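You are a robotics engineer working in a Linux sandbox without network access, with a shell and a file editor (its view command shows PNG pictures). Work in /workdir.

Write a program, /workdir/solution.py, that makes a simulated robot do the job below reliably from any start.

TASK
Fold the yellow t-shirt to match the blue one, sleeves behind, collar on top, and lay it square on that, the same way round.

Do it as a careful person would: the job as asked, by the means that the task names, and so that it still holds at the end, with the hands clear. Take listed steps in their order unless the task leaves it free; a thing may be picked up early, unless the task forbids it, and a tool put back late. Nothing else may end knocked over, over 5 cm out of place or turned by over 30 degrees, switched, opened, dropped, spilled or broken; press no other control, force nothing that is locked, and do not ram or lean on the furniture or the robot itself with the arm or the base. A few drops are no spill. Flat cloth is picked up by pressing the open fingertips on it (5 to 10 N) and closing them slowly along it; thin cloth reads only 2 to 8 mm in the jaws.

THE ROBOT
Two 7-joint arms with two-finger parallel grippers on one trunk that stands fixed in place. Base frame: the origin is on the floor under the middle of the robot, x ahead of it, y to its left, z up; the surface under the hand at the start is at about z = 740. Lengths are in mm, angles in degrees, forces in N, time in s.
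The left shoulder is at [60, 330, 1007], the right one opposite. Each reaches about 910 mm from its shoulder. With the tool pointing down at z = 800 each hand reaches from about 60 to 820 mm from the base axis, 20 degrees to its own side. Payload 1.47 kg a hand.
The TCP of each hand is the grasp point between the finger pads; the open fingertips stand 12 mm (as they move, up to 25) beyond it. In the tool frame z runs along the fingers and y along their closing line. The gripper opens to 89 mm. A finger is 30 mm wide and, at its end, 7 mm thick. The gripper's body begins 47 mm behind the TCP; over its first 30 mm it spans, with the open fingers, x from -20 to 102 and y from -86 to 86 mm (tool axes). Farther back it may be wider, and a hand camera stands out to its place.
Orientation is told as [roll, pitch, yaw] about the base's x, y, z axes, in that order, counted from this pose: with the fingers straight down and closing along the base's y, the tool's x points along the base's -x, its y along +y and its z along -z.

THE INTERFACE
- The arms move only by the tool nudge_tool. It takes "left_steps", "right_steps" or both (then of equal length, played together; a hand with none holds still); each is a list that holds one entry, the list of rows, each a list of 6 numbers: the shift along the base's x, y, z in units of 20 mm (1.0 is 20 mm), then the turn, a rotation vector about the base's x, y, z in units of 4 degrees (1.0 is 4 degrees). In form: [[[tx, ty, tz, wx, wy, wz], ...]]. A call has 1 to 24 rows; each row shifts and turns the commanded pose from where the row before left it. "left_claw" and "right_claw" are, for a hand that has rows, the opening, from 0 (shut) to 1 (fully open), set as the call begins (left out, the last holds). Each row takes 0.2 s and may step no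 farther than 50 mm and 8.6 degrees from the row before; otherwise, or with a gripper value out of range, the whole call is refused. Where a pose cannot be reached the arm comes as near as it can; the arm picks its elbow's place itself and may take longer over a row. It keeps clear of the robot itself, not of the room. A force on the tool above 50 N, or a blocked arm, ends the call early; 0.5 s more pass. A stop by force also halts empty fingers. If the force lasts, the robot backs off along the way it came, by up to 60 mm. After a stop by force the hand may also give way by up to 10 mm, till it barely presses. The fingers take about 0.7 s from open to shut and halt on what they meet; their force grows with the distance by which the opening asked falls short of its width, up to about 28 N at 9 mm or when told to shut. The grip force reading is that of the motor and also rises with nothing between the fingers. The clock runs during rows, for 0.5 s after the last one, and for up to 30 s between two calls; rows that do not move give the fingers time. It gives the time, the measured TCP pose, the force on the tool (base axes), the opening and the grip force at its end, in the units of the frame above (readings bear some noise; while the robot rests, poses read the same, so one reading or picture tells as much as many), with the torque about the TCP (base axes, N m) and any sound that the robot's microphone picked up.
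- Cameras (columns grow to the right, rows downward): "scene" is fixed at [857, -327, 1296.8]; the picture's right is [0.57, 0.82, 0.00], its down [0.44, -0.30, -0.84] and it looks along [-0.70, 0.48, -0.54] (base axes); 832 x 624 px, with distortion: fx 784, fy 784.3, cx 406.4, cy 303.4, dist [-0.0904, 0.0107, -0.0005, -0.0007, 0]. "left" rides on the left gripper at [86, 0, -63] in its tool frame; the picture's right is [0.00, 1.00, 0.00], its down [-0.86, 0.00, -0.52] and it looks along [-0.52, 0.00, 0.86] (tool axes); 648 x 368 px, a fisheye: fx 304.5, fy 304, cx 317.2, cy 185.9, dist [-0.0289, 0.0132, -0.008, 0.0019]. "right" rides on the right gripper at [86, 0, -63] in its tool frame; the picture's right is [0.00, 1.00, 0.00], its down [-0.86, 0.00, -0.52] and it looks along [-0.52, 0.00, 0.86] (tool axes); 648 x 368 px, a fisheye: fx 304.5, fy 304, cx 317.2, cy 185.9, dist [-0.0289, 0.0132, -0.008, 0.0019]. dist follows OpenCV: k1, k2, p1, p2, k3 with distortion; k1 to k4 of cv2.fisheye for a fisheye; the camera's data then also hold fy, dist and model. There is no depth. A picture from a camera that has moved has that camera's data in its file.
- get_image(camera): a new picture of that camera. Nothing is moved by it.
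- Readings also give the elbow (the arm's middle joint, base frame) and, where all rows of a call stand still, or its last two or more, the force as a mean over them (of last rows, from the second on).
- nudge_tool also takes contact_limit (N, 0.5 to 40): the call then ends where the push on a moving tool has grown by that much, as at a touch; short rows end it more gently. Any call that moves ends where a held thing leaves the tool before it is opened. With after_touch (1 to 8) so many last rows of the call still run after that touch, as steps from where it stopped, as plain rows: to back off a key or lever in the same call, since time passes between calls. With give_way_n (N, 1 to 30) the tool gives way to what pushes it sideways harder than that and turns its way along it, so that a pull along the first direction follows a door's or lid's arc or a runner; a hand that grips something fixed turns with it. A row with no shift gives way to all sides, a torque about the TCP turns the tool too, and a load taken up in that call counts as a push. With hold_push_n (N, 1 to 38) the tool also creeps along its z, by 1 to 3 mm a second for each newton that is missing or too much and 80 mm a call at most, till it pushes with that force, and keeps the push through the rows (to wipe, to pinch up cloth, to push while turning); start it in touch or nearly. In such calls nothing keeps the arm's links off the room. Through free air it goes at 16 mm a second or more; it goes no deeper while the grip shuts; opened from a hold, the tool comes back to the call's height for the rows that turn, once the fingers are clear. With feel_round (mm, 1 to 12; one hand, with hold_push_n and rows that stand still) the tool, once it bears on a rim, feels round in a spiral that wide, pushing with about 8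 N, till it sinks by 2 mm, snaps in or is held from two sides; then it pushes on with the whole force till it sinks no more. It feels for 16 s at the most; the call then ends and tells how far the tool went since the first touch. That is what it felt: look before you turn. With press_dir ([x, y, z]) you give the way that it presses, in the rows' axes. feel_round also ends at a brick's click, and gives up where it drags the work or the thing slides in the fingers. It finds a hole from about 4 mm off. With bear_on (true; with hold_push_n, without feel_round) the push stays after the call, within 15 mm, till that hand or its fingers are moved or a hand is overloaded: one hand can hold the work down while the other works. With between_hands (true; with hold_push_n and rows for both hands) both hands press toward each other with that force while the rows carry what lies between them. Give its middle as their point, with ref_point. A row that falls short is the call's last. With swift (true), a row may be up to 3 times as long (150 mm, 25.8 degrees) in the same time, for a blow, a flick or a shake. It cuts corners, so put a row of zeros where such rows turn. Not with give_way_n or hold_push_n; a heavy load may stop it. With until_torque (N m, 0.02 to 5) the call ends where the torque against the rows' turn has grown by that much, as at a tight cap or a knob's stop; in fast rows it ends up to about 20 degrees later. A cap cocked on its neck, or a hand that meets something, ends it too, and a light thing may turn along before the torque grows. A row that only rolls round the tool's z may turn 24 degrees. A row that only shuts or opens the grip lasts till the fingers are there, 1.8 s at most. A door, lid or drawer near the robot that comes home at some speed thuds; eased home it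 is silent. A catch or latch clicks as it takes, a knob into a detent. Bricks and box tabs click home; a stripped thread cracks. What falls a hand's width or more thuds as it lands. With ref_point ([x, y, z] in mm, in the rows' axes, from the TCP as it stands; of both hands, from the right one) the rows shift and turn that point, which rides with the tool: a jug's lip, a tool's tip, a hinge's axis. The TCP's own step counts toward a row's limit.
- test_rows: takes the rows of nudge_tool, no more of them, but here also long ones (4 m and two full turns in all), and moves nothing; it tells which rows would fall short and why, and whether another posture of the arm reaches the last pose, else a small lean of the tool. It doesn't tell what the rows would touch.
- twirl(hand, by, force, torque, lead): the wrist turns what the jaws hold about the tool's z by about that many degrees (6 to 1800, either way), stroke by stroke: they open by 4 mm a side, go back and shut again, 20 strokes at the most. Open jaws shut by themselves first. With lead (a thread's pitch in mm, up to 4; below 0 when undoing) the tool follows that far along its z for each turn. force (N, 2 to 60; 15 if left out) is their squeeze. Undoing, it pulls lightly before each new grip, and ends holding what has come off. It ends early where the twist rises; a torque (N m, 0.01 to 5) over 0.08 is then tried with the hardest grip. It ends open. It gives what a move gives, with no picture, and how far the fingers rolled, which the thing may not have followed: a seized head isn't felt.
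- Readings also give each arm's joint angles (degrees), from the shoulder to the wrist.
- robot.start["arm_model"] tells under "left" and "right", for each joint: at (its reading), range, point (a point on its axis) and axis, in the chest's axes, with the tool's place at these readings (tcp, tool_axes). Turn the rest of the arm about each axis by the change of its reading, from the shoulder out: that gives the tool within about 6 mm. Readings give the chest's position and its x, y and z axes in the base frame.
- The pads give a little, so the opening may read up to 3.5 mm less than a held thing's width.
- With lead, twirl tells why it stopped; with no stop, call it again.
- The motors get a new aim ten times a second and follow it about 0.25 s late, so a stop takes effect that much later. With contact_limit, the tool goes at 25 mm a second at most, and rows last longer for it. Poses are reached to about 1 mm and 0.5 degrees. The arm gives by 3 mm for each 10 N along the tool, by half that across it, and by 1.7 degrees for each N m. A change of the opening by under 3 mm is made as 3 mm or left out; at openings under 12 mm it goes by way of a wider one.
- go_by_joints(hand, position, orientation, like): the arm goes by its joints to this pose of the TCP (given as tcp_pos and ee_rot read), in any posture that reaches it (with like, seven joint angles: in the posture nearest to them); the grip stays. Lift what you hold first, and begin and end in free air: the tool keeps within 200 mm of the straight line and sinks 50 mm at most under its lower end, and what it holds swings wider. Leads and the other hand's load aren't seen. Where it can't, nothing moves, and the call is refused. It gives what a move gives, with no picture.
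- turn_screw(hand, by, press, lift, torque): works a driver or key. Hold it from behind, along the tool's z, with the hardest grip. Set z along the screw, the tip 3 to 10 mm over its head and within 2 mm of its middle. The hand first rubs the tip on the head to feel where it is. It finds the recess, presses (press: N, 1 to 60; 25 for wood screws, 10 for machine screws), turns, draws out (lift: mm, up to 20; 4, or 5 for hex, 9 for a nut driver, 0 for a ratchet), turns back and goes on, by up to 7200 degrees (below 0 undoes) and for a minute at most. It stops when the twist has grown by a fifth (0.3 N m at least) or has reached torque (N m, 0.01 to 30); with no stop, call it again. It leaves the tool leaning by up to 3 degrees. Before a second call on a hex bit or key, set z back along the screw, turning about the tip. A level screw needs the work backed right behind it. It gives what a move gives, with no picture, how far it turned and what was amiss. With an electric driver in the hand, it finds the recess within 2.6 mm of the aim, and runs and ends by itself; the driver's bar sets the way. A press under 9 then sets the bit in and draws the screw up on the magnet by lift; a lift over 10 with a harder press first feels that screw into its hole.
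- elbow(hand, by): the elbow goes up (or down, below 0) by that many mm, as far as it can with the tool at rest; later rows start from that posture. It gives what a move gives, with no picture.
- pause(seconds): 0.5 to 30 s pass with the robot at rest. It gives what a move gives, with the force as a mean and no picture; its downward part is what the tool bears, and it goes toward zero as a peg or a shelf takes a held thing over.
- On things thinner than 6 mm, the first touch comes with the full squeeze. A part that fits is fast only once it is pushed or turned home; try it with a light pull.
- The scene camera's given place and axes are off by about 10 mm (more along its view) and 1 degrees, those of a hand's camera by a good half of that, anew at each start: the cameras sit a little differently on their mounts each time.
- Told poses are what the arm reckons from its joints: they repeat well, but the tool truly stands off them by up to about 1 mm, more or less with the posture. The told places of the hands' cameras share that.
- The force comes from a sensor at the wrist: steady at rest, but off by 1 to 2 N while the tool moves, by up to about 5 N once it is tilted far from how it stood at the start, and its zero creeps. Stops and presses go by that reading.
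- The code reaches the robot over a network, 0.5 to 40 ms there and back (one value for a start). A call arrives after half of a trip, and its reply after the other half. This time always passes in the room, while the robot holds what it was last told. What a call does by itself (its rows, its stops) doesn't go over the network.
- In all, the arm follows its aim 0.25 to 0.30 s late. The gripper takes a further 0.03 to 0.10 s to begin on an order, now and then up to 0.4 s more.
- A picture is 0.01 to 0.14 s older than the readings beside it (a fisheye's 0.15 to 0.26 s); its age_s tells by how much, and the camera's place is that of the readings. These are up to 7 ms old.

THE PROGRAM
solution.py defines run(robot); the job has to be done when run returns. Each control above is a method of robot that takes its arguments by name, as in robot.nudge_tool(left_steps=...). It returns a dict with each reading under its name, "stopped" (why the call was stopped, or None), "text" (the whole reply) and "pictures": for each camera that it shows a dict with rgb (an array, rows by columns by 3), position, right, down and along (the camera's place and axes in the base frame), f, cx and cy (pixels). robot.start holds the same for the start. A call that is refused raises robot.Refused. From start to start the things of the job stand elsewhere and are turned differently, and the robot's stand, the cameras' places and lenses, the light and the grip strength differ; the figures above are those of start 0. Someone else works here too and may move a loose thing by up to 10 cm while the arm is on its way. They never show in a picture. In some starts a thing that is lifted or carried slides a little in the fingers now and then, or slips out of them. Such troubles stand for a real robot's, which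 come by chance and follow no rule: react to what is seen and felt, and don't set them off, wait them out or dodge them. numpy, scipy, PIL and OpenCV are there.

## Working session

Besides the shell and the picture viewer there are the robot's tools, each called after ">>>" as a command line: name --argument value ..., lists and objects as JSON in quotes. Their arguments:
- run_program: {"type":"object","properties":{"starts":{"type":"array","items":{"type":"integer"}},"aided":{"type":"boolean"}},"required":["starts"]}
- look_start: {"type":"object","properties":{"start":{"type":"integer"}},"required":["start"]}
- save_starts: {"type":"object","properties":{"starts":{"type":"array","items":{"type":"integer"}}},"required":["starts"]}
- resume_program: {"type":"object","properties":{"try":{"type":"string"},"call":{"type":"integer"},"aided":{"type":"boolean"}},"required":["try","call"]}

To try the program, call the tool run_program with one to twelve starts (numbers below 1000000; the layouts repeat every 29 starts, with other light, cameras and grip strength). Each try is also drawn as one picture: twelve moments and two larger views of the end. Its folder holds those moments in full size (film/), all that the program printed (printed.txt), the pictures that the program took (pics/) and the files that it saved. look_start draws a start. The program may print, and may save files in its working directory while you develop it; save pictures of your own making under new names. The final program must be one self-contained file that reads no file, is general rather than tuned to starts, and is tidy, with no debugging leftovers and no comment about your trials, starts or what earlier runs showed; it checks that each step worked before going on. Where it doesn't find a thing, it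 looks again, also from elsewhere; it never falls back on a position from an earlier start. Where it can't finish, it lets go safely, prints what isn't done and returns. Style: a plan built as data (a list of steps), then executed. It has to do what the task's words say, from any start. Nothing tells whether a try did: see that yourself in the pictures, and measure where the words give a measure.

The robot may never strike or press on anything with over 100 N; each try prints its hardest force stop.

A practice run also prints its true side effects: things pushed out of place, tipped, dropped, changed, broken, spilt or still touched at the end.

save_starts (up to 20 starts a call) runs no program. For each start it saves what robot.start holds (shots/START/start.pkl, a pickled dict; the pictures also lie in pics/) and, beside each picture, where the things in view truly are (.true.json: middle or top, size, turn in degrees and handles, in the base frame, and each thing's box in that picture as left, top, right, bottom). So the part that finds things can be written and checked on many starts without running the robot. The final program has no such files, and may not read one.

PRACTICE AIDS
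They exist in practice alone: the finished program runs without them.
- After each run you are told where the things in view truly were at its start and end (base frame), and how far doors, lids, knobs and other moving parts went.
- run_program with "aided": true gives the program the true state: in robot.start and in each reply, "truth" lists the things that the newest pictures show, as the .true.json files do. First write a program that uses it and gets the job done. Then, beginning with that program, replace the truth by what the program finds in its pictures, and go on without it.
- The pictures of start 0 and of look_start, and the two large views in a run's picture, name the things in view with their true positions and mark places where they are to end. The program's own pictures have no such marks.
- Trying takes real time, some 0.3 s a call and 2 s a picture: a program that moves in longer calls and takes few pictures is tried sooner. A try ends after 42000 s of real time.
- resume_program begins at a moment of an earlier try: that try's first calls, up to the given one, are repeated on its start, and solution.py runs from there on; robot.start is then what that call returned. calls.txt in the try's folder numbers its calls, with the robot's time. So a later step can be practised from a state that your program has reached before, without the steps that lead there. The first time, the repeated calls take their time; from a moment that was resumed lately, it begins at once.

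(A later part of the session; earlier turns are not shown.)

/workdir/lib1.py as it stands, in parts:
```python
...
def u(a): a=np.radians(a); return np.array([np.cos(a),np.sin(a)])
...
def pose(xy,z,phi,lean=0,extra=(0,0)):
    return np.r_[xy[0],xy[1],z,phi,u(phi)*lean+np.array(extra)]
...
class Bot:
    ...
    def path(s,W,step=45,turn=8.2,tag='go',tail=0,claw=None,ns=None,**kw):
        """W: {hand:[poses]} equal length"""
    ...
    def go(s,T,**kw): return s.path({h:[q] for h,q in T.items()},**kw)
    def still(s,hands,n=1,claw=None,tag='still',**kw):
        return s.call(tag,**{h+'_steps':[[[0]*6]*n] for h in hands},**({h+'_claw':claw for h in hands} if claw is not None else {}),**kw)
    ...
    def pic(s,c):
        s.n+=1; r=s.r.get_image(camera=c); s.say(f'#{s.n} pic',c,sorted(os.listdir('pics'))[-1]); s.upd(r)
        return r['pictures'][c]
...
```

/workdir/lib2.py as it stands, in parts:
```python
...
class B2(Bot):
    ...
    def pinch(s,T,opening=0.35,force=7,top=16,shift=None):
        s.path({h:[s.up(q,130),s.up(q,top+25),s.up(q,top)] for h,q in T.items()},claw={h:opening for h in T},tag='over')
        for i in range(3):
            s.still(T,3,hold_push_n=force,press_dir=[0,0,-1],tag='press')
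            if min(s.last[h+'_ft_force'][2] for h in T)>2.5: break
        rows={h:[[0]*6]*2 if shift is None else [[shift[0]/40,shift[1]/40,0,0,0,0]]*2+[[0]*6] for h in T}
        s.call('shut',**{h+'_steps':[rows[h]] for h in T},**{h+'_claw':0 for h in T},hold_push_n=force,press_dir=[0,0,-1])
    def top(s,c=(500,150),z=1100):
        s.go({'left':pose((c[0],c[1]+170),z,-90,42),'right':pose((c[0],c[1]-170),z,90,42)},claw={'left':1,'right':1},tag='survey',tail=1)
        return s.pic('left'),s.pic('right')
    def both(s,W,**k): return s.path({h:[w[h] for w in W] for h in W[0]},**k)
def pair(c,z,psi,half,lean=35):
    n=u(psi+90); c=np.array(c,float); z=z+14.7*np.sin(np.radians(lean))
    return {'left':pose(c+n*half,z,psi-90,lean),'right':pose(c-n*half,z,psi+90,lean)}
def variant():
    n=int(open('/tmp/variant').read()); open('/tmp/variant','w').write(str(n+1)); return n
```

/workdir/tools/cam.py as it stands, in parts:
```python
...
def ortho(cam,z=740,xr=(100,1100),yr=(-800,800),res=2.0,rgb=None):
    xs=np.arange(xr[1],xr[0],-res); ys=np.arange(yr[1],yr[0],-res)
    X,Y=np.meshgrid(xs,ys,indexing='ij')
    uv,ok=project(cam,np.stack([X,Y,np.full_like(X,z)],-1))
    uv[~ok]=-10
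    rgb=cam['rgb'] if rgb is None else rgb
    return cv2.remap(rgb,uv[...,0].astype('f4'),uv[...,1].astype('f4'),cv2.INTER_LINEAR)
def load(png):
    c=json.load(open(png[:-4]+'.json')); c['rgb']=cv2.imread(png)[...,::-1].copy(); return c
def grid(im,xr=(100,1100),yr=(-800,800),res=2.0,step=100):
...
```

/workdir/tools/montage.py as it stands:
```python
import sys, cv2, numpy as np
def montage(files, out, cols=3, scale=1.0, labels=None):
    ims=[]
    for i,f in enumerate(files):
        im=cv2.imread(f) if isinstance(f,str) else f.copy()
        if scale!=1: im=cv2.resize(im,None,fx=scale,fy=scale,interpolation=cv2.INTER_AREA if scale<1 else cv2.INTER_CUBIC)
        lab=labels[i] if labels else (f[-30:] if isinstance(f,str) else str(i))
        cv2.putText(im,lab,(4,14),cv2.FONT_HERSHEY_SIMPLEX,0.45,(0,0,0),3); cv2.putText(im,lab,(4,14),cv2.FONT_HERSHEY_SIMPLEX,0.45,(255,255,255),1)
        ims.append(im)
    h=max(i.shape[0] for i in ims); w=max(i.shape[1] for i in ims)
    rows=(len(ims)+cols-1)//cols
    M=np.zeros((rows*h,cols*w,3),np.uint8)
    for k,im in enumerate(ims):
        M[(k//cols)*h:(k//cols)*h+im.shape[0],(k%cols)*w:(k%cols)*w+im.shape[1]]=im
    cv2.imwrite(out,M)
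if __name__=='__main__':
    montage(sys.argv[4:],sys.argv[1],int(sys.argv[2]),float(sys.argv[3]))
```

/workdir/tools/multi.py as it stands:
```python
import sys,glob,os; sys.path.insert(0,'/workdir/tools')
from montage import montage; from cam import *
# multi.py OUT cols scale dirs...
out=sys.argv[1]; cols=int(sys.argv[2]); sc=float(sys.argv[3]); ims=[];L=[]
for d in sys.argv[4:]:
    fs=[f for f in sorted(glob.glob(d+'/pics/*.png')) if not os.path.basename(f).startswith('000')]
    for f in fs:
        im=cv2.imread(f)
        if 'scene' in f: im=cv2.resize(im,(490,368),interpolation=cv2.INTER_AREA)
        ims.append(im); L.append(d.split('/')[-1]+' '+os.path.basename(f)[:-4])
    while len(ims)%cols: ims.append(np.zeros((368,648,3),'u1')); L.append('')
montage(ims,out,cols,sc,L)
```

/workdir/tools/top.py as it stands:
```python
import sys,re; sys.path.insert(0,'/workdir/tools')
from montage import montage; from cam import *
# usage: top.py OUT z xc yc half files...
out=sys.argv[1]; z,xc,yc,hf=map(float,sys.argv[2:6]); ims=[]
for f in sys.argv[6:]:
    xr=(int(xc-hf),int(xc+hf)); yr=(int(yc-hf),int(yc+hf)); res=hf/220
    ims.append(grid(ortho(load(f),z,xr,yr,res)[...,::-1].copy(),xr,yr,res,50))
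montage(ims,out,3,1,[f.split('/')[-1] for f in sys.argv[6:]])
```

View /workdir/view/s.jpg

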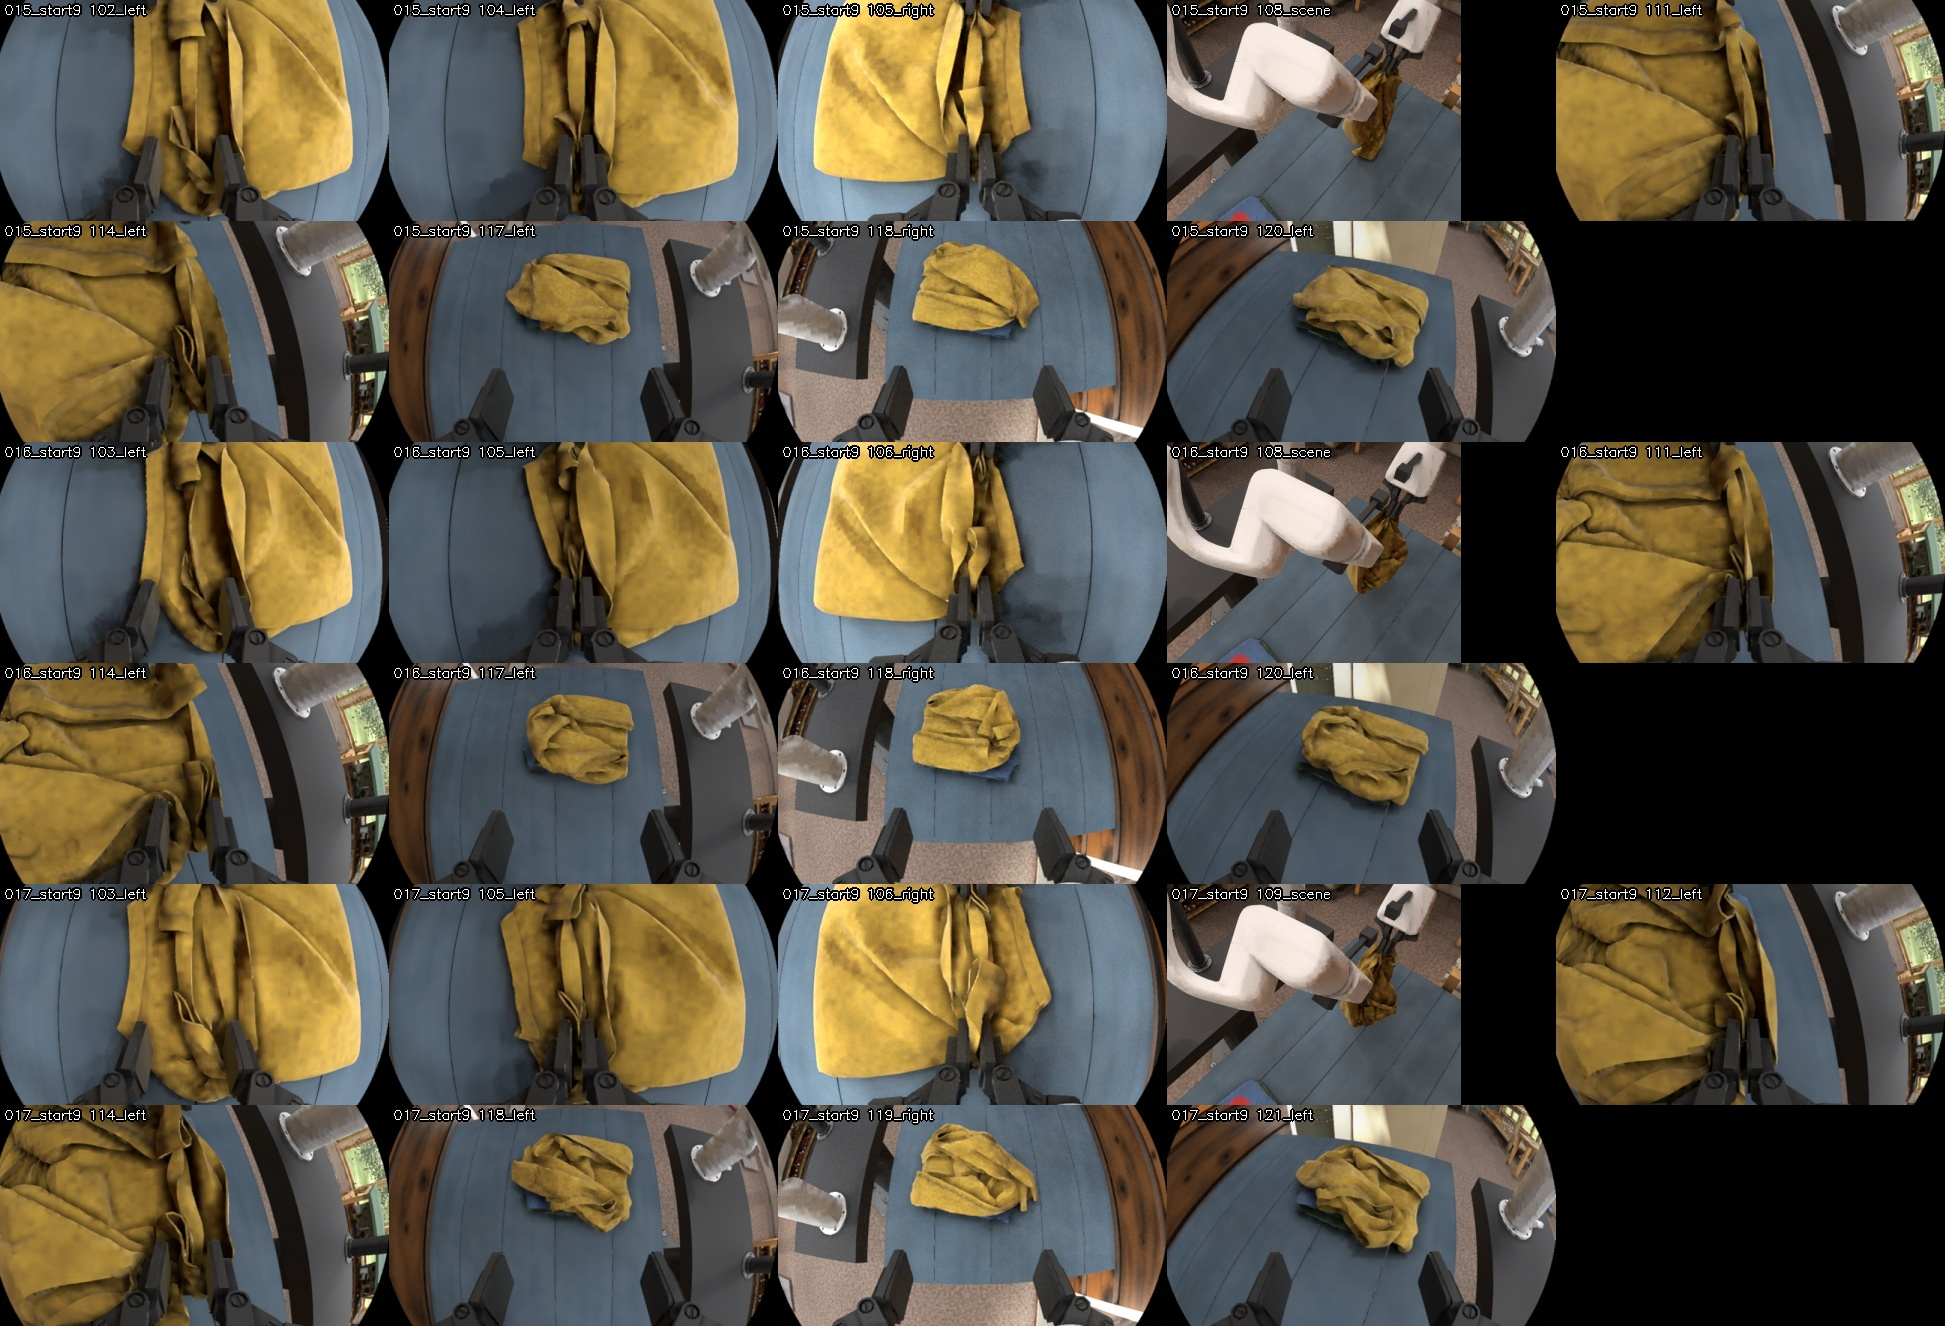

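```bash
cd /workdir && grep '^      T' runs/015_start9/log.txt runs/017_start9/log.txt | cut -c1-220; python3 - <<'EOF'
import sys; sys.path.insert(0,'tools')
from montage import montage; import cv2
fs=['runs/015_start9/pics/104_left.png','runs/015_start9/pics/105_right.png','runs/016_start9/pics/105_left.png','runs/016_start9/pics/106_right.png','runs/017_start9/pics/105_left.png','runs/017_start9/pics/106_right.png']
ims=[cv2.resize(cv2.imread(f)[100:368,190:450],None,fx=2.4,fy=2.4,interpolation=cv2.INTER_CUBIC) for f in fs]
montage([ims[i] for i in (0,2,4,1,3,5)],'view/z.jpg',3,1,[fs[i][5:] for i in (0,2,4,1,3,5)])
EOF
ls runs/015_start9/film
```

```text
00_129s.png
01_137s.png
02_137s.png
03_148s.png
04_148s.png
05_158s.png
06_158s.png
07_158s.png
08_158s.png
09_167s.png
10_167s.png
11_174s.png
```

View /workdir/view/z.jpg

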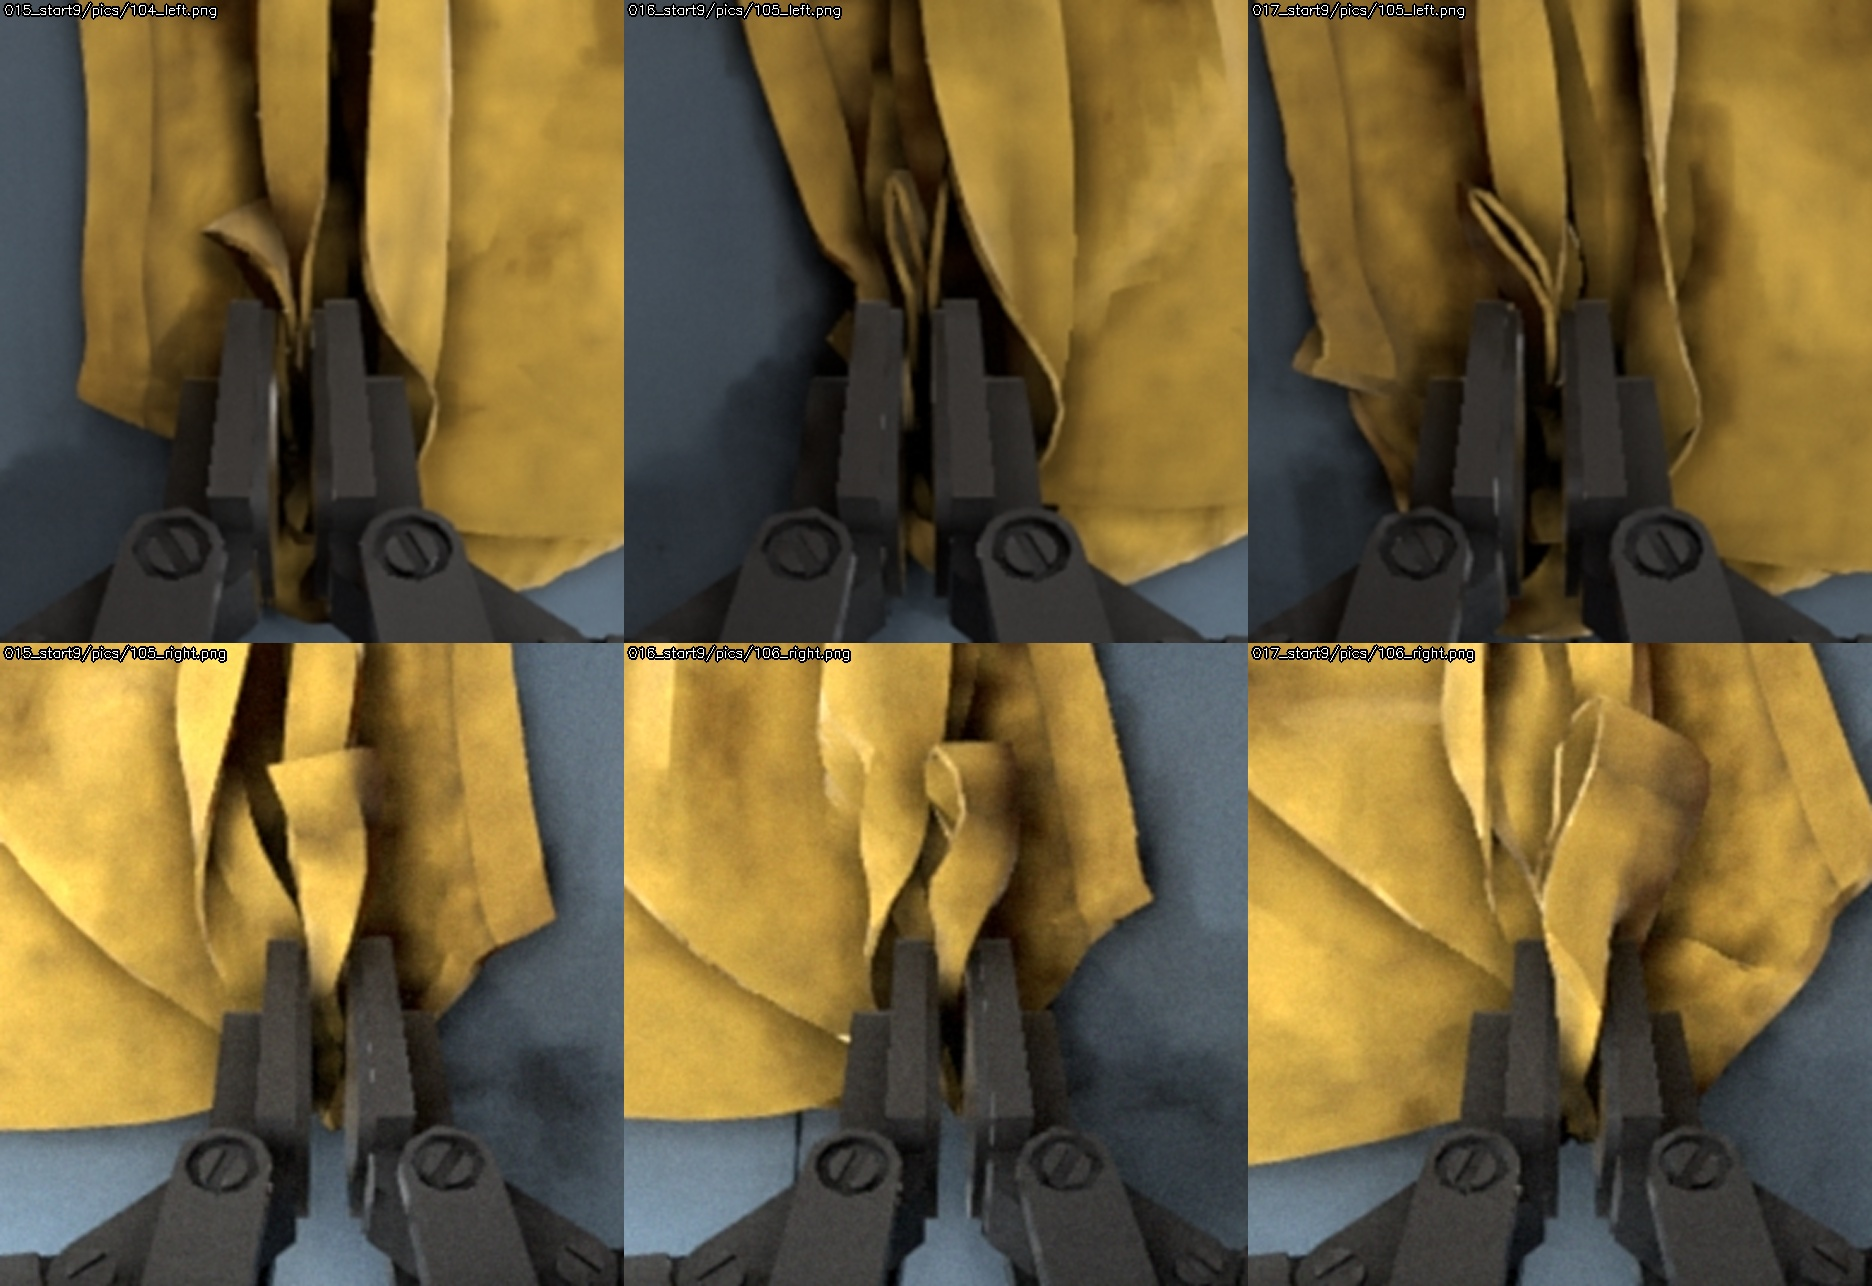

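View /workdir/runs/015_start9/film.png

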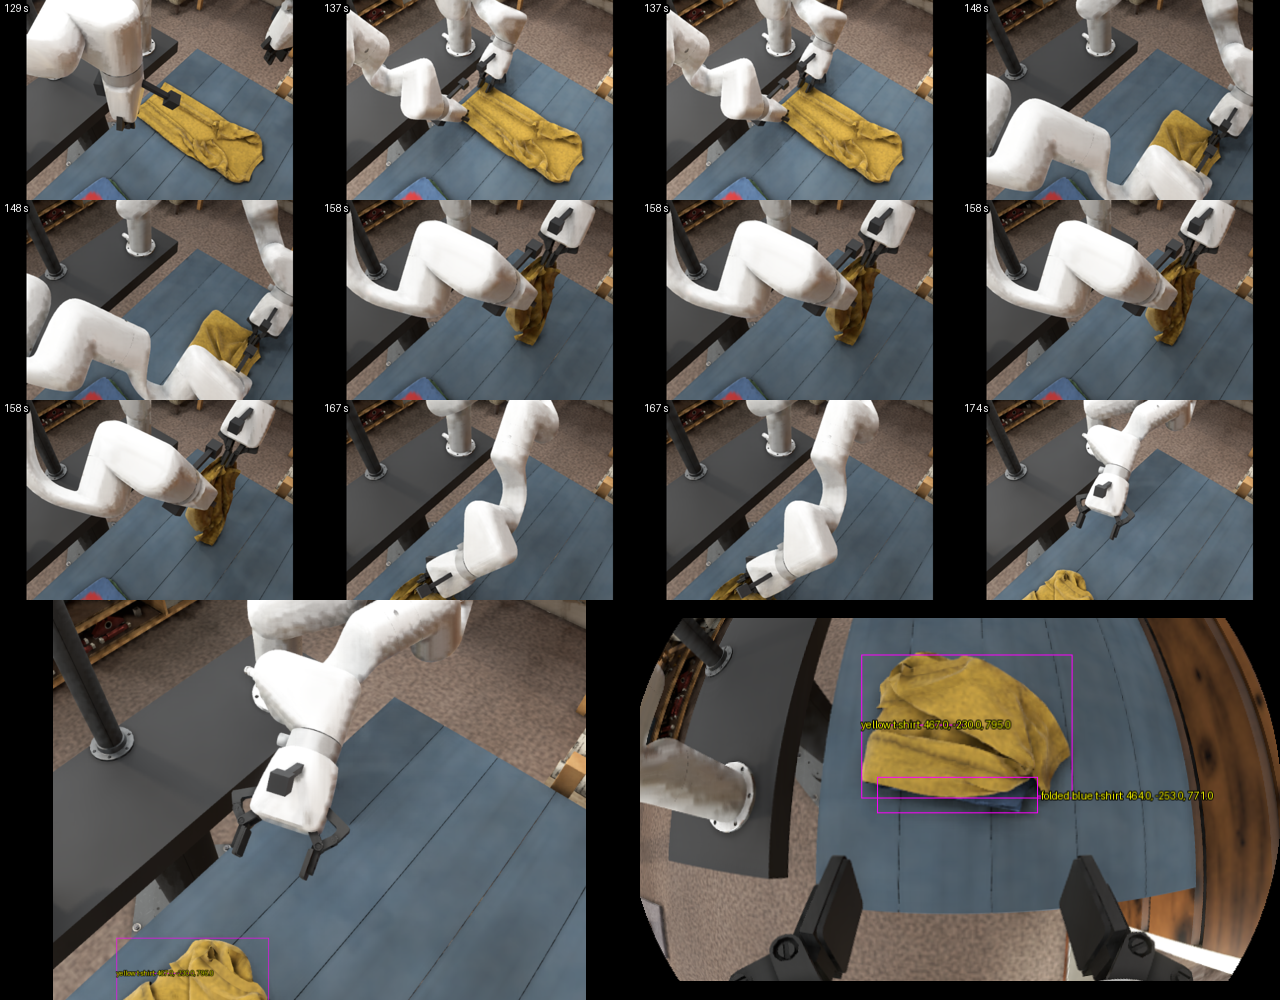

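```bash
cd /workdir
cat > solution.py <<'EOF'
import sys,os; sys.path.insert(0,'/workdir')
from lib2 import *
def rolled(T,r):
    for q in T.values(): q[4]+=r
    return T
def run(robot):
    b=B2(robot); both=b.both; v=variant()
    c=np.array([457.,-252]); d=u(-8)
    g=lambda s,z,r=0,half=64:rolled(pair(c+d*s,z,-8,half),r)
    f=lambda x,z,r=0,half=62:rolled(pair((x,151+(x-290)*.03),z,1.5,half),r)
    def look():
        b.top((457,-252),1020)
        b.go({'left':pose((400,-50),900,-70,70)},tail=1); b.pic('left')
    x=522
    b.pinch(f(x,740),opening=.38,top=22); b.pic('left'); b.pic('right')
    both([f(x+15,810),f(x+60,900),f(x+110,975),f(x+110,1030)],step=35,tag='lift',tail=1); b.pic('scene')
    both([g(-135,1030),g(-135,990)],tag='carry',tail=1)
    both([g(-80,965),g(-10,915),g(55,850,10),g(100,800,25)],step=25,tag='lay',tail=1); b.pic('left')
    b.still(H,1,claw=.3,tag='open'); b.pic('left')
    both([g(135,803,25),g(140,880)],step=22,tag='wipe'); look()
EOF
echo 1 > /tmp/variant
```

```text
(no output)
```

>>> resume_program --try "013_start9" --call 75

```text
start 9: the program ran to its end; ended at 182 s after 19 calls; force stops 0; side effects: none; picture: runs/018_start9/film.png
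truly, at the start (base frame, mm): yellow t-shirt middle [498.0, 78.0, 766.0], its own corners (two of the hem, then the upper outer ends) [[517.0, 75.0, 741.0], [472.0, 124.0, 741.0], [443.0, 155.0, 745.0], [578.0, 20.0, 741.0]], the middle of its top edge [474.0, 190.0, 741.0], 24% lying open; folded blue t-shirt middle [465.0, -253.0, 771.0], turned -98.0 degrees; folded green t-shirt middle [474.0, -257.0, 750.0], turned -100.0 degrees
truly, at the end (base frame, mm): yellow t-shirt middle [491.0, -261.0, 795.0], its own corners (two of the hem, then the upper outer ends) [[394.0, -313.0, 792.0], [454.0, -173.0, 788.0], [435.0, -193.0, 802.0], [512.0, -273.0, 787.0]], the middle of its top edge [366.0, -301.0, 783.0], 33% lying open; folded blue t-shirt middle [465.0, -253.0, 771.0], turned -98.0 degrees; folded green t-shirt middle [474.0, -257.0, 750.0], turned -100.0 degrees
```

```bash
cd /workdir && d=$(ls -d runs/*_start9 | tail -1); grep -v 'pic ' $d/log.txt | cut -c1-200; python3 tools/multi.py view/s.jpg 3 1 $d
```

```text
#1 [    6 sim 155.2] over | l [520, 220, 770, -89, 1, -35] F[-0.1, -0.1, 0.2] M[0.01, 0.0] w34.0 | r [524, 97, 771, 91, -1, 35] F[-0.6, 0.6, 1.2] M[-0.14, -0.1] w33.6 
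#2 [   20 sim 156.4] press | l [520, 220, 762, -89, 1, -35] F[-0.5, 0.3, 1.1] M[-0.06, -0.08] w34.0 | r [524, 96, 766, 91, -1, 35] F[-0.4, 0.5, 1.8] M[-0.11, -0.07] w33.6 
#3 [   34 sim 157.6] press | l [521, 220, 760, -89, 1, -35] F[-0.7, 0.5, 4.1] M[-0.07, -0.06] w34.0 | r [524, 96, 762, 91, -1, 35] F[0.0, 0.3, 3.0] M[-0.08, -0.05] w34.0 
#4 [  125 sim 163.4] shut | l [521, 220, 757, -89, 1, -35] F[-0.8, 1.0, 6.8] M[-0.04, -0.01] w4.8 | r [525, 96, 760, 91, 0, 35] F[-0.4, -0.8, 7.2] M[-0.1, -0.02] w6.5 
#7 [  157 sim 166.3] lift | l [629, 223, 1035, -89, 1, -35] F[-0.3, 0.2, -0.6] M[-0.08, -0.06] w2.9 | r [633, 99, 1035, 92, -2, 35] F[-0.4, 0.6, 0.4] M[-0.14, -0.04] w6.1 
#9 [  204 sim 170.5] carry | l [332, -170, 998, -98, -5, -35] F[-0.3, -0.4, -0.5] M[-0.05, -0.03] w2.9 | r [314, -296, 999, 82, 5, 34] F[0.0, 0.7, 0.1] M[-0.06, -0.01] w6.1 
#10 [  261 sim 174.2] lay | l [565, -202, 808, -98, 20, -35] F[-0.4, -0.2, 0.3] M[-0.07, 0.03] w2.9 | r [548, -329, 810, 82, 30, 35] F[-1.5, 1.2, 3.5] M[-0.08, 0.09] w5.5 
#12 [  284 sim 175.4] open | l [565, -202, 809, -98, 20, -35] F[0.4, 0.3, 0.3] M[-0.08, -0.01] w26.8 | r [548, -329, 809, 82, 30, 35] F[0.3, -0.2, 2.3] M[-0.12, -0.02] w26.4 
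#14 [  305 sim 177.4] wipe | l [604, -208, 888, -98, -5, -34] F[0.1, 0.4, -0.1] M[-0.06, 0.02] w26.8 | r [586, -335, 888, 82, 5, 34] F[0.3, 0.3, 0.7] M[-0.11, 0.04] w26.8 
#15 [  307 sim 179.6] survey | l [457, -82, 1019, -90, 0, -42] F[-0.3, 0.7, -0.2] M[-0.1, -0.04] w88.7 | r [457, -422, 1020, 90, 0, 42] F[-0.2, 0.7, 0.4] M[-0.12, -0.02] w88.7 
#18 [  310 sim 181.5] go | l [400, -49, 900, -70, 24, -66] F[-0.3, 0.6, -0.3] M[-0.07, -0.03] w88.7 | r [457, -422, 1020, 90, 0, 42] F[-0.5, -0.1, 0.9] M[-0.09, -0.06] w88.7 
```

View /workdir/view/s.jpg

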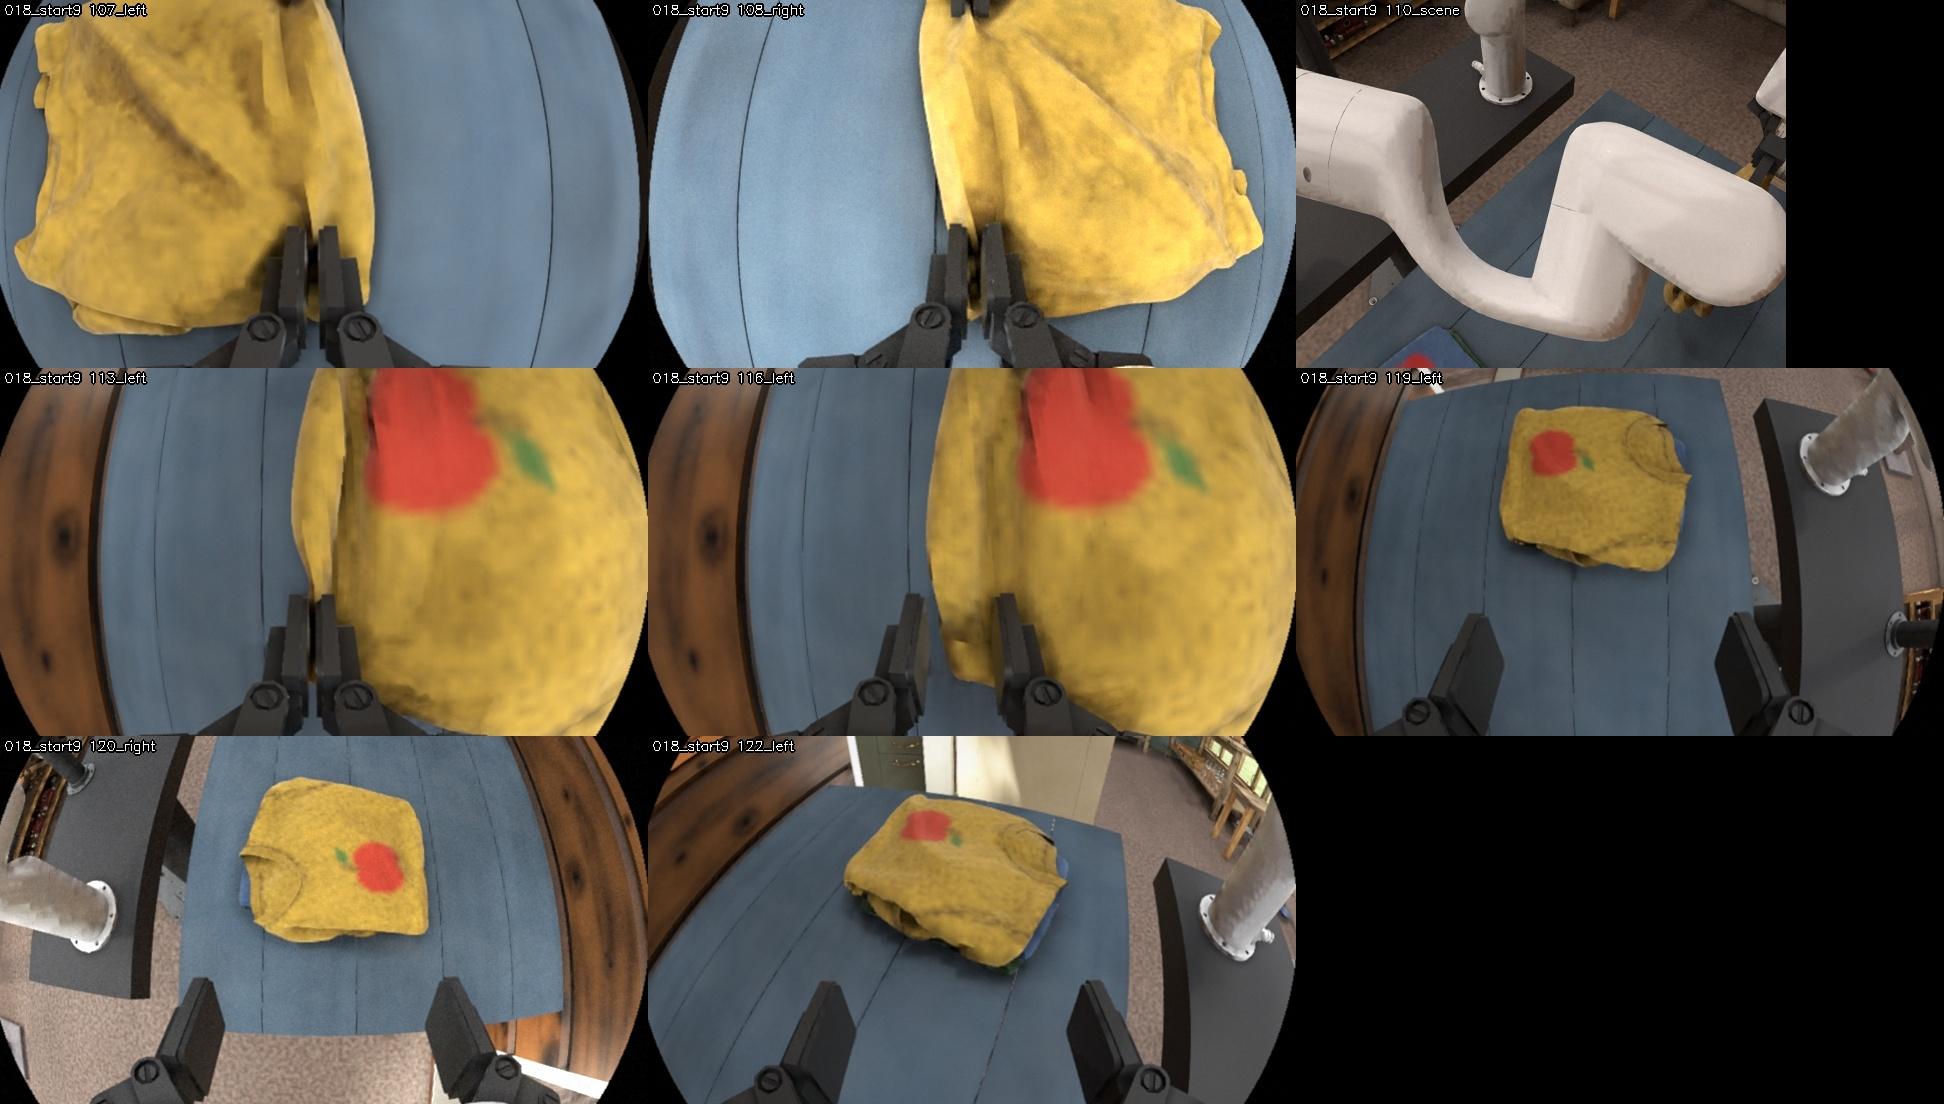

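```bash
cd /workdir && python3 tools/top.py view/z.jpg 795 470 -252 170 runs/018_start9/pics/119_left.png runs/018_start9/pics/120_right.png; python3 tools/top.py view/o.jpg 755 590 160 170 runs/013_start9/pics/100_left.png runs/013_start9/pics/101_right.png; python3 - <<'EOF'
import cv2,numpy as np
a=cv2.imread('view/z.jpg');b=cv2.imread('view/o.jpg');cv2.imwrite('view/z.jpg',np.hstack([a[:,:880],b[:,:880]]))
EOF
```

```text
(no output)
```

View /workdir/view/z.jpg

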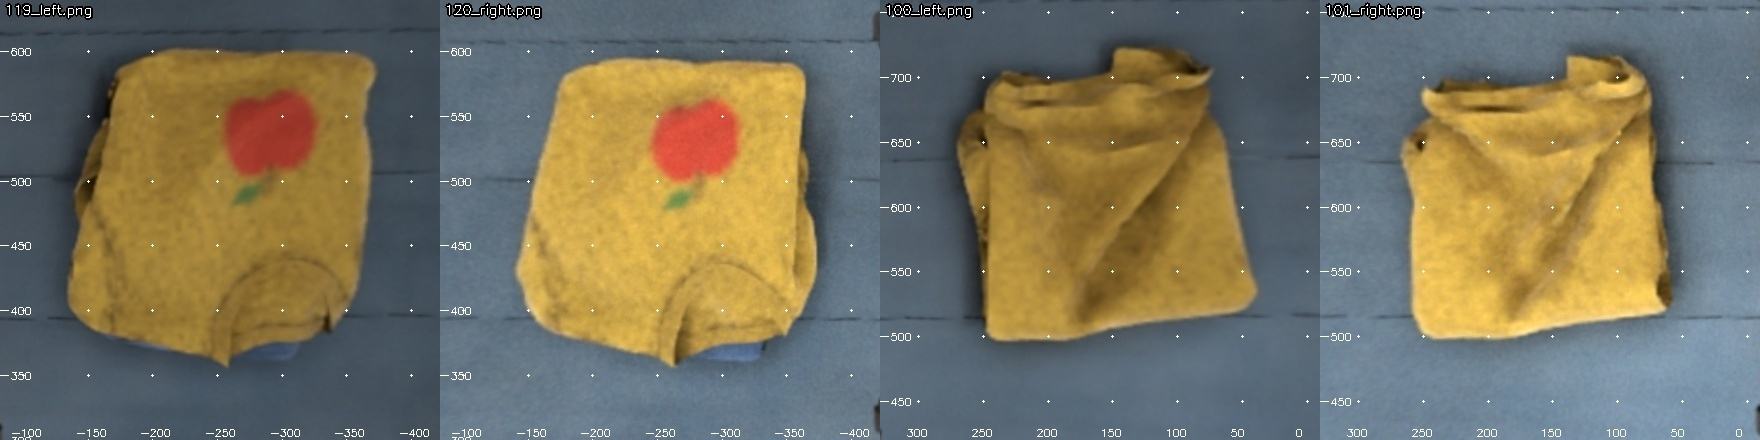

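```bash
cd /workdir
python3 - <<'EOF'
import json,glob,numpy as np,pickle
for s in range(29):
    T={}
    for f in glob.glob(f'shots/{s}/pics/*.true.json'):
        for t in json.load(open(f))['things']: T[t['name']]=t
    y=T.get('yellow t-shirt'); b=T.get('folded blue t-shirt')
    print(s, y and y['centre'][:2], b and (b['centre'][:2],b['yaw']+90), [k for k in T if 'shirt' not in k])
EOF
cat exp/cal2.py; cat tools/fake.py; python3 - <<'EOF'
import pickle
s=pickle.load(open('/workdir/shots/0/start.pkl','rb'))
print(s.keys()); print(s['arm_model'])
EOF
```

```text
0 [525.0, 89.0] ([552.0, -238.0], -26.0) []
1 [490.0, 69.0] ([508.0, -228.0], -27.0) []
2 [601.0, 139.0] ([584.0, -102.0], 0.0) []
3 [586.0, -35.0] ([533.0, -388.0], -10.0) []
4 [552.0, 238.0] ([570.0, 16.0], -28.0) []
5 [474.0, 136.0] ([463.0, -223.0], -8.0) []
6 [609.0, 119.0] ([638.0, -192.0], 28.0) []
7 [622.0, 155.0] ([589.0, -148.0], 30.0) []
8 [493.0, -56.0] ([494.0, -379.0], 3.0) []
9 [498.0, 78.0] ([465.0, -253.0], -8.0) []
10 [461.0, 65.0] ([559.0, -288.0], -5.0) []
11 [487.0, 11.0] ([463.0, -257.0], -20.0) []
12 [495.0, -65.0] ([446.0, -332.0], -15.0) []
13 [453.0, 136.0] ([544.0, -167.0], -21.0) []
14 [469.0, 110.0] ([471.0, -257.0], 0.0) []
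15 [610.0, 197.0] ([571.0, -155.0], 18.0) []
16 [507.0, -21.0] ([598.0, -318.0], -2.0) []
17 [377.0, 361.0] ([461.0, 20.0], 17.0) []
18 [478.0, -27.0] ([619.0, -328.0], -26.0) []
19 [397.0, 72.0] ([476.0, -143.0], 11.0) []
20 [479.0, -66.0] ([434.0, -356.0], -24.0) []
21 [507.0, 125.0] ([488.0, -273.0], -6.0) []
22 [565.0, 8.0] ([495.0, -266.0], 2.0) []
23 [502.0, 34.0] ([421.0, -223.0], 6.0) []
24 [489.0, -6.0] ([546.0, -421.0], -10.0) []
25 [558.0, 128.0] ([450.0, -257.0], 2.0) []
26 [526.0, -4.0] ([539.0, -267.0], -10.0) []
27 [533.0, -47.0] ([489.0, -380.0], 10.0) []
28 [406.0, 37.0] ([528.0, -285.0], -32.0) []
import sys,glob,json,time; sys.path.insert(0,'/workdir/tools')
from cam import *
from scipy.spatial.transform import Rotation as Rot
from scipy.optimize import least_squares
from cal import frame,fix
res=1.5; xr=(150,1050); yr=(-700,800); Z=755
def prep(c):
    im=ortho(c,Z,xr,yr,res).astype('f4'); 
    pm=np.full(c['rgb'].shape[:2],255,'u1'); pm[235:]=0; pm[:3]=0; pm[:,:25]=0; pm[:,-25:]=0
    m=ortho(c,Z,xr,yr,res,rgb=pm); m=cv2.erode(m,np.ones((31,31),'u1'))
    im=np.log(cv2.GaussianBlur(im,(0,0),1)+12); im-=cv2.GaussianBlur(im,(0,0),10)
    return im,m
def calibrate(cams,hands,verbose=True):
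    F=[prep(c) for c in cams]; M=[]; r=12; S=24
    for i in range(len(cams)):
        a,ma=F[i]
        for j in range(i):
            b,mb=F[j]
            if np.linalg.norm(np.subtract(cams[i]['position'],cams[j]['position']))<40: continue
            pts=cv2.goodFeaturesToTrack(a[...,0].copy(),120,0.01,10,mask=ma&mb,blockSize=11)
            for u,v in (pts.reshape(-1,2).astype(int) if pts is not None else []):
                if min(u,v)<r+S or v>=a.shape[0]-r-S or u>=a.shape[1]-r-S: continue
                s=cv2.matchTemplate(b[v-r-S:v+r+S+1,u-r-S:u+r+S+1],a[v-r:v+r+1,u-r:u+r+1],cv2.TM_CCOEFF_NORMED)
                y,x=np.unravel_index(s.argmax(),s.shape); p=s[y,x]
                if p<0.8 or not(0<x<2*S and 0<y<2*S): continue
                dx=(s[y,x-1]-s[y,x+1])/(2*(s[y,x-1]-2*p+s[y,x+1])); dy=(s[y-1,x]-s[y+1,x])/(2*(s[y-1,x]-2*p+s[y+1,x]))
                s[max(y-3,0):y+4,max(x-3,0):x+4]=-1
                if s.max()>p-0.06: continue
                M.append((i,j,xr[1]-v*res,yr[1]-u*res,Z,xr[1]-(v+y+dy-S)*res,yr[1]-(u+x+dx-S)*res,Z))
    M=np.array(M); I,J=M[:,0].astype(int),M[:,1].astype(int)
    C=np.array([c['position'] for c in cams]); A=np.array([frame(c) for c in cams]); hands=np.array(hands)
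    def loc(I,P): v=np.einsum('nji,nj->ni',A[I],P-C[I]); return v/np.linalg.norm(v,axis=1)[:,None]
    a,b=loc(I,M[:,2:5]),loc(J,M[:,5:8])
    def rays(x):
        x=x.reshape(2,6); Rm=Rot.from_rotvec(x[:,3:]*np.radians(.5)).as_matrix()
        A2=A@Rm[hands]; C2=C+np.einsum('nij,nj->ni',A,x[hands,:3]*4)
        return C2[I],np.einsum('nij,nj->ni',A2[I],a),C2[J],np.einsum('nij,nj->ni',A2[J],b)
    def gap(x):
        c1,d1,c2,d2=rays(x); n=np.cross(d1,d2); return np.sum((c2-c1)*n,1)/np.linalg.norm(n,axis=1)
    def tri(x):
        c1,d1,c2,d2=rays(x); n=np.cross(d1,d2); t=np.sum(np.cross(c2-c1,d2)*n,1)/np.sum(n*n,1); return c1+d1*t[:,None]
    x=np.zeros(12)
    for s in (6,2,1):
        x=least_squares(lambda x:np.r_[gap(x)/s,x],x,loss='cauchy').x
    g=gap(x); P=tri(x)[np.abs(g)<1.5]
    if verbose:
        h,e=np.histogram(P[:,2],np.arange(720,800,3))
        print(len(M),'inl',(np.abs(g)<1.5).sum(),'gap',np.median(np.abs(gap(np.zeros(12)))).round(2),np.median(np.abs(g)).round(2),'t',np.round(x.reshape(2,6)[:,:3]*4,1).tolist(),'r',np.round(x.reshape(2,6)[:,3:]*.5,2).tolist(),'z',e[np.argsort(-h)[:3]]+1.5)
    return x.reshape(2,6)*[4,4,4,.5,.5,.5]
if __name__=='__main__':
  for st in (0,4,8,17,18,24):
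    fs=[f for f in sorted(glob.glob(f'/workdir/runs/007_start{st}/pics/*.png')) if 'scene' not in f][:12]
    cams=[load(f) for f in fs]; hands=[int('right' in f) for f in fs]
    print(st); t=time.time()
    calibrate(cams,hands); print(time.time()-t)
    for sub in ([0,1,2,3,4,5],[0,1,4,5,10,11],[2,3,4,5,6,7]): calibrate([cams[i] for i in sub],[hands[i] for i in sub])
"""kinematic stand-in for the robot: checks row limits and python errors"""
import pickle, json, numpy as np, os, sys, copy
from scipy.spatial.transform import Rotation as Rot
class Fake:
    class Refused(Exception): pass
    def __init__(s,n):
        s.start=pickle.load(open(f'/workdir/shots/{n}/start.pkl','rb')); s.start['truth']=json.load(open(f'/workdir/shots/{n}/pics/000_right.true.json'))['things']
        s.st=dict(s.start)
    def nudge_tool(s,**kw):
        s.st=dict(s.st); L=set()
        for h in('left','right'):
            if h+'_steps' in kw:
                rows=np.array(kw[h+'_steps'][0],float); L.add(len(rows)); k=3 if kw.get('swift') else 1
                assert 1<=len(rows)<=24 and np.linalg.norm(rows[:,:3],axis=1).max()*20<=50*k and np.linalg.norm(rows[:,3:],axis=1).max()*4<=8.6*k
                p=np.array(s.st[h+'_tcp_pos']); R=Rot.from_euler('xyz',s.st[h+'_ee_rot'],degrees=True)
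                for r in rows: p=p+r[:3]*20; R=Rot.from_rotvec(r[3:]*4,degrees=True)*R
                s.st[h+'_tcp_pos']=p.tolist(); s.st[h+'_ee_rot']=R.as_euler('xyz',degrees=True).tolist()
                if h+'_claw' in kw: s.st[h+'_grip_width']=max(3,89*kw[h+'_claw'])
        assert len(L)==1; s.st['clock']+=0.2*L.pop()+0.6
        return s.st
    def go_by_joints(s,hand,position,orientation,like=None):
        s.st=dict(s.st); s.st[hand+'_tcp_pos']=list(position); s.st[hand+'_ee_rot']=list(orientation); s.st[hand+'_joint angles']=list(like); s.st['clock']+=3; return s.st
    def test_rows(s,**kw): return {'text':'every row is in reach','every row is in reach':''}
    def pause(s,seconds): s.st['clock']+=seconds; return s.st
    def get_image(s,camera): return {'pictures':s.start['pictures'],'truth':s.start['truth']}
if __name__=='__main__':
    sys.path.insert(0,'/workdir'); import solution
    for n in sys.argv[1:]:
        d=f'/tmp/fake/x_start{n}'; os.makedirs(d+'/pics',exist_ok=True); os.chdir(d); open('pics/a','w'); open('log.txt','w')
        solution.run(Fake(int(n))); print(n,open('log.txt').read().count('\n'))
dict_keys(['stopped', 'text', 'clock', 'left_tcp_pos', 'left_ee_rot', 'left_ft_force', 'left_moment', 'left_grip_width', 'left_grip_force', 'left_joint angles', 'left_elbow', 'right_tcp_pos', 'right_ee_rot', 'right_ft_force', 'right_moment', 'right_grip_width', 'right_grip_force', 'right_joint angles', 'right_elbow', 'chest position', 'chest axes', 'pictures', 'arm_model'])
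{'left': {'at': [38.77, -17.55, -15.19, 124.68, -4.76, 72.36, -154.22], 'range': [[-175.0, 175.0], [-116.0, 118.0], [-175.0, 175.0], [-3.0, 181.0], [-175.0, 175.0], [-95.0, 178.0], [-175.0, 175.0]], 'point': [[60.0, 330.0, 0.0], [60.0, 330.0, 0.0], [-8.9, 385.3, 279.4], [37.4, 365.8, 294.6], [355.4, 219.9, 264.3], [355.4, 219.9, 264.3], [423.8, 187.0, 167.3]], 'axis': [[0.0, 0.0, -1.0], [0.6262, 0.7797, 0.0], [0.2351, -0.1888, -0.9535], [0.4095, 0.9089, -0.079], [-0.8586, 0.4132, 0.3033], [0.4337, 0.9011, 0.0001], [0.0003, -0.0003, 1.0]], 'slides': [False, False, False, False, False, False, False], 'tcp': [423.8, 187.0, 17.5], 'tool_axes': [[-1.0, -0.0014, 0.0003], [-0.0014, 1.0, 0.0003], [-0.0003, 0.0003, -1.0]]}, 'right': {'at': [82.5, -28.62, -48.14, 118.16, -21.14, 82.39, -138.72], 'range': [[-175.0, 175.0], [-116.0, 118.0], [-175.0, 175.0], [-3.0, 181.0], [-175.0, 175.0], [-95.0, 178.0], [-175.0, 175.0]], 'point': [[60.0, -330.0, 0.0], [60.0, -330.0, 0.0], [41.7, -469.1, 257.2], [84.5, -443.7, 274.0], [366.2, -235.7, 300.3], [366.2, -235.7, 300.3], [423.5, -185.9, 203.3]], 'axis': [[0.0, 0.0, 1.0], [-0.9915, 0.1304, 0.0], [-0.0625, -0.4748, 0.8778], [-0.5763, 0.7353, 0.3567], [0.7479, 0.6505, -0.1325], [-0.6564, 0.7544, -0.0009], [0.0006, -0.0007, -1.0]], 'slides': [False, False, False, False, False, False, False], 'tcp': [423.6, -186.0, 53.5], 'tool_axes': [[-1.0, 0.0044, -0.0006], [0.0044, 1.0, -0.0007], [0.0006, -0.0007, -1.0]]}}
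```

```bash
cd /workdir && python3 - <<'EOF'
import sys; sys.path.insert(0,'tools')
from cam import *; from montage import montage
ims=[]
for s in range(29):
    xr=(100,1100); yr=(-700,900); res=5
    acc=None
    for c in ('scene','right','left'):
        cam=load(f'shots/{s}/pics/000_{c}.png')
        if c!='scene': cam['rgb'][238:]=0
        o=ortho(cam,740,xr,yr,res)
        acc=o if acc is None else np.where((o.sum(2)>0)[...,None],o,acc)
    ims.append(grid(acc[...,::-1].copy(),xr,yr,res,200))
montage(ims,'view/s.jpg',6,1,[str(i) for i in range(29)])
EOF
```

```text
(no output)
```

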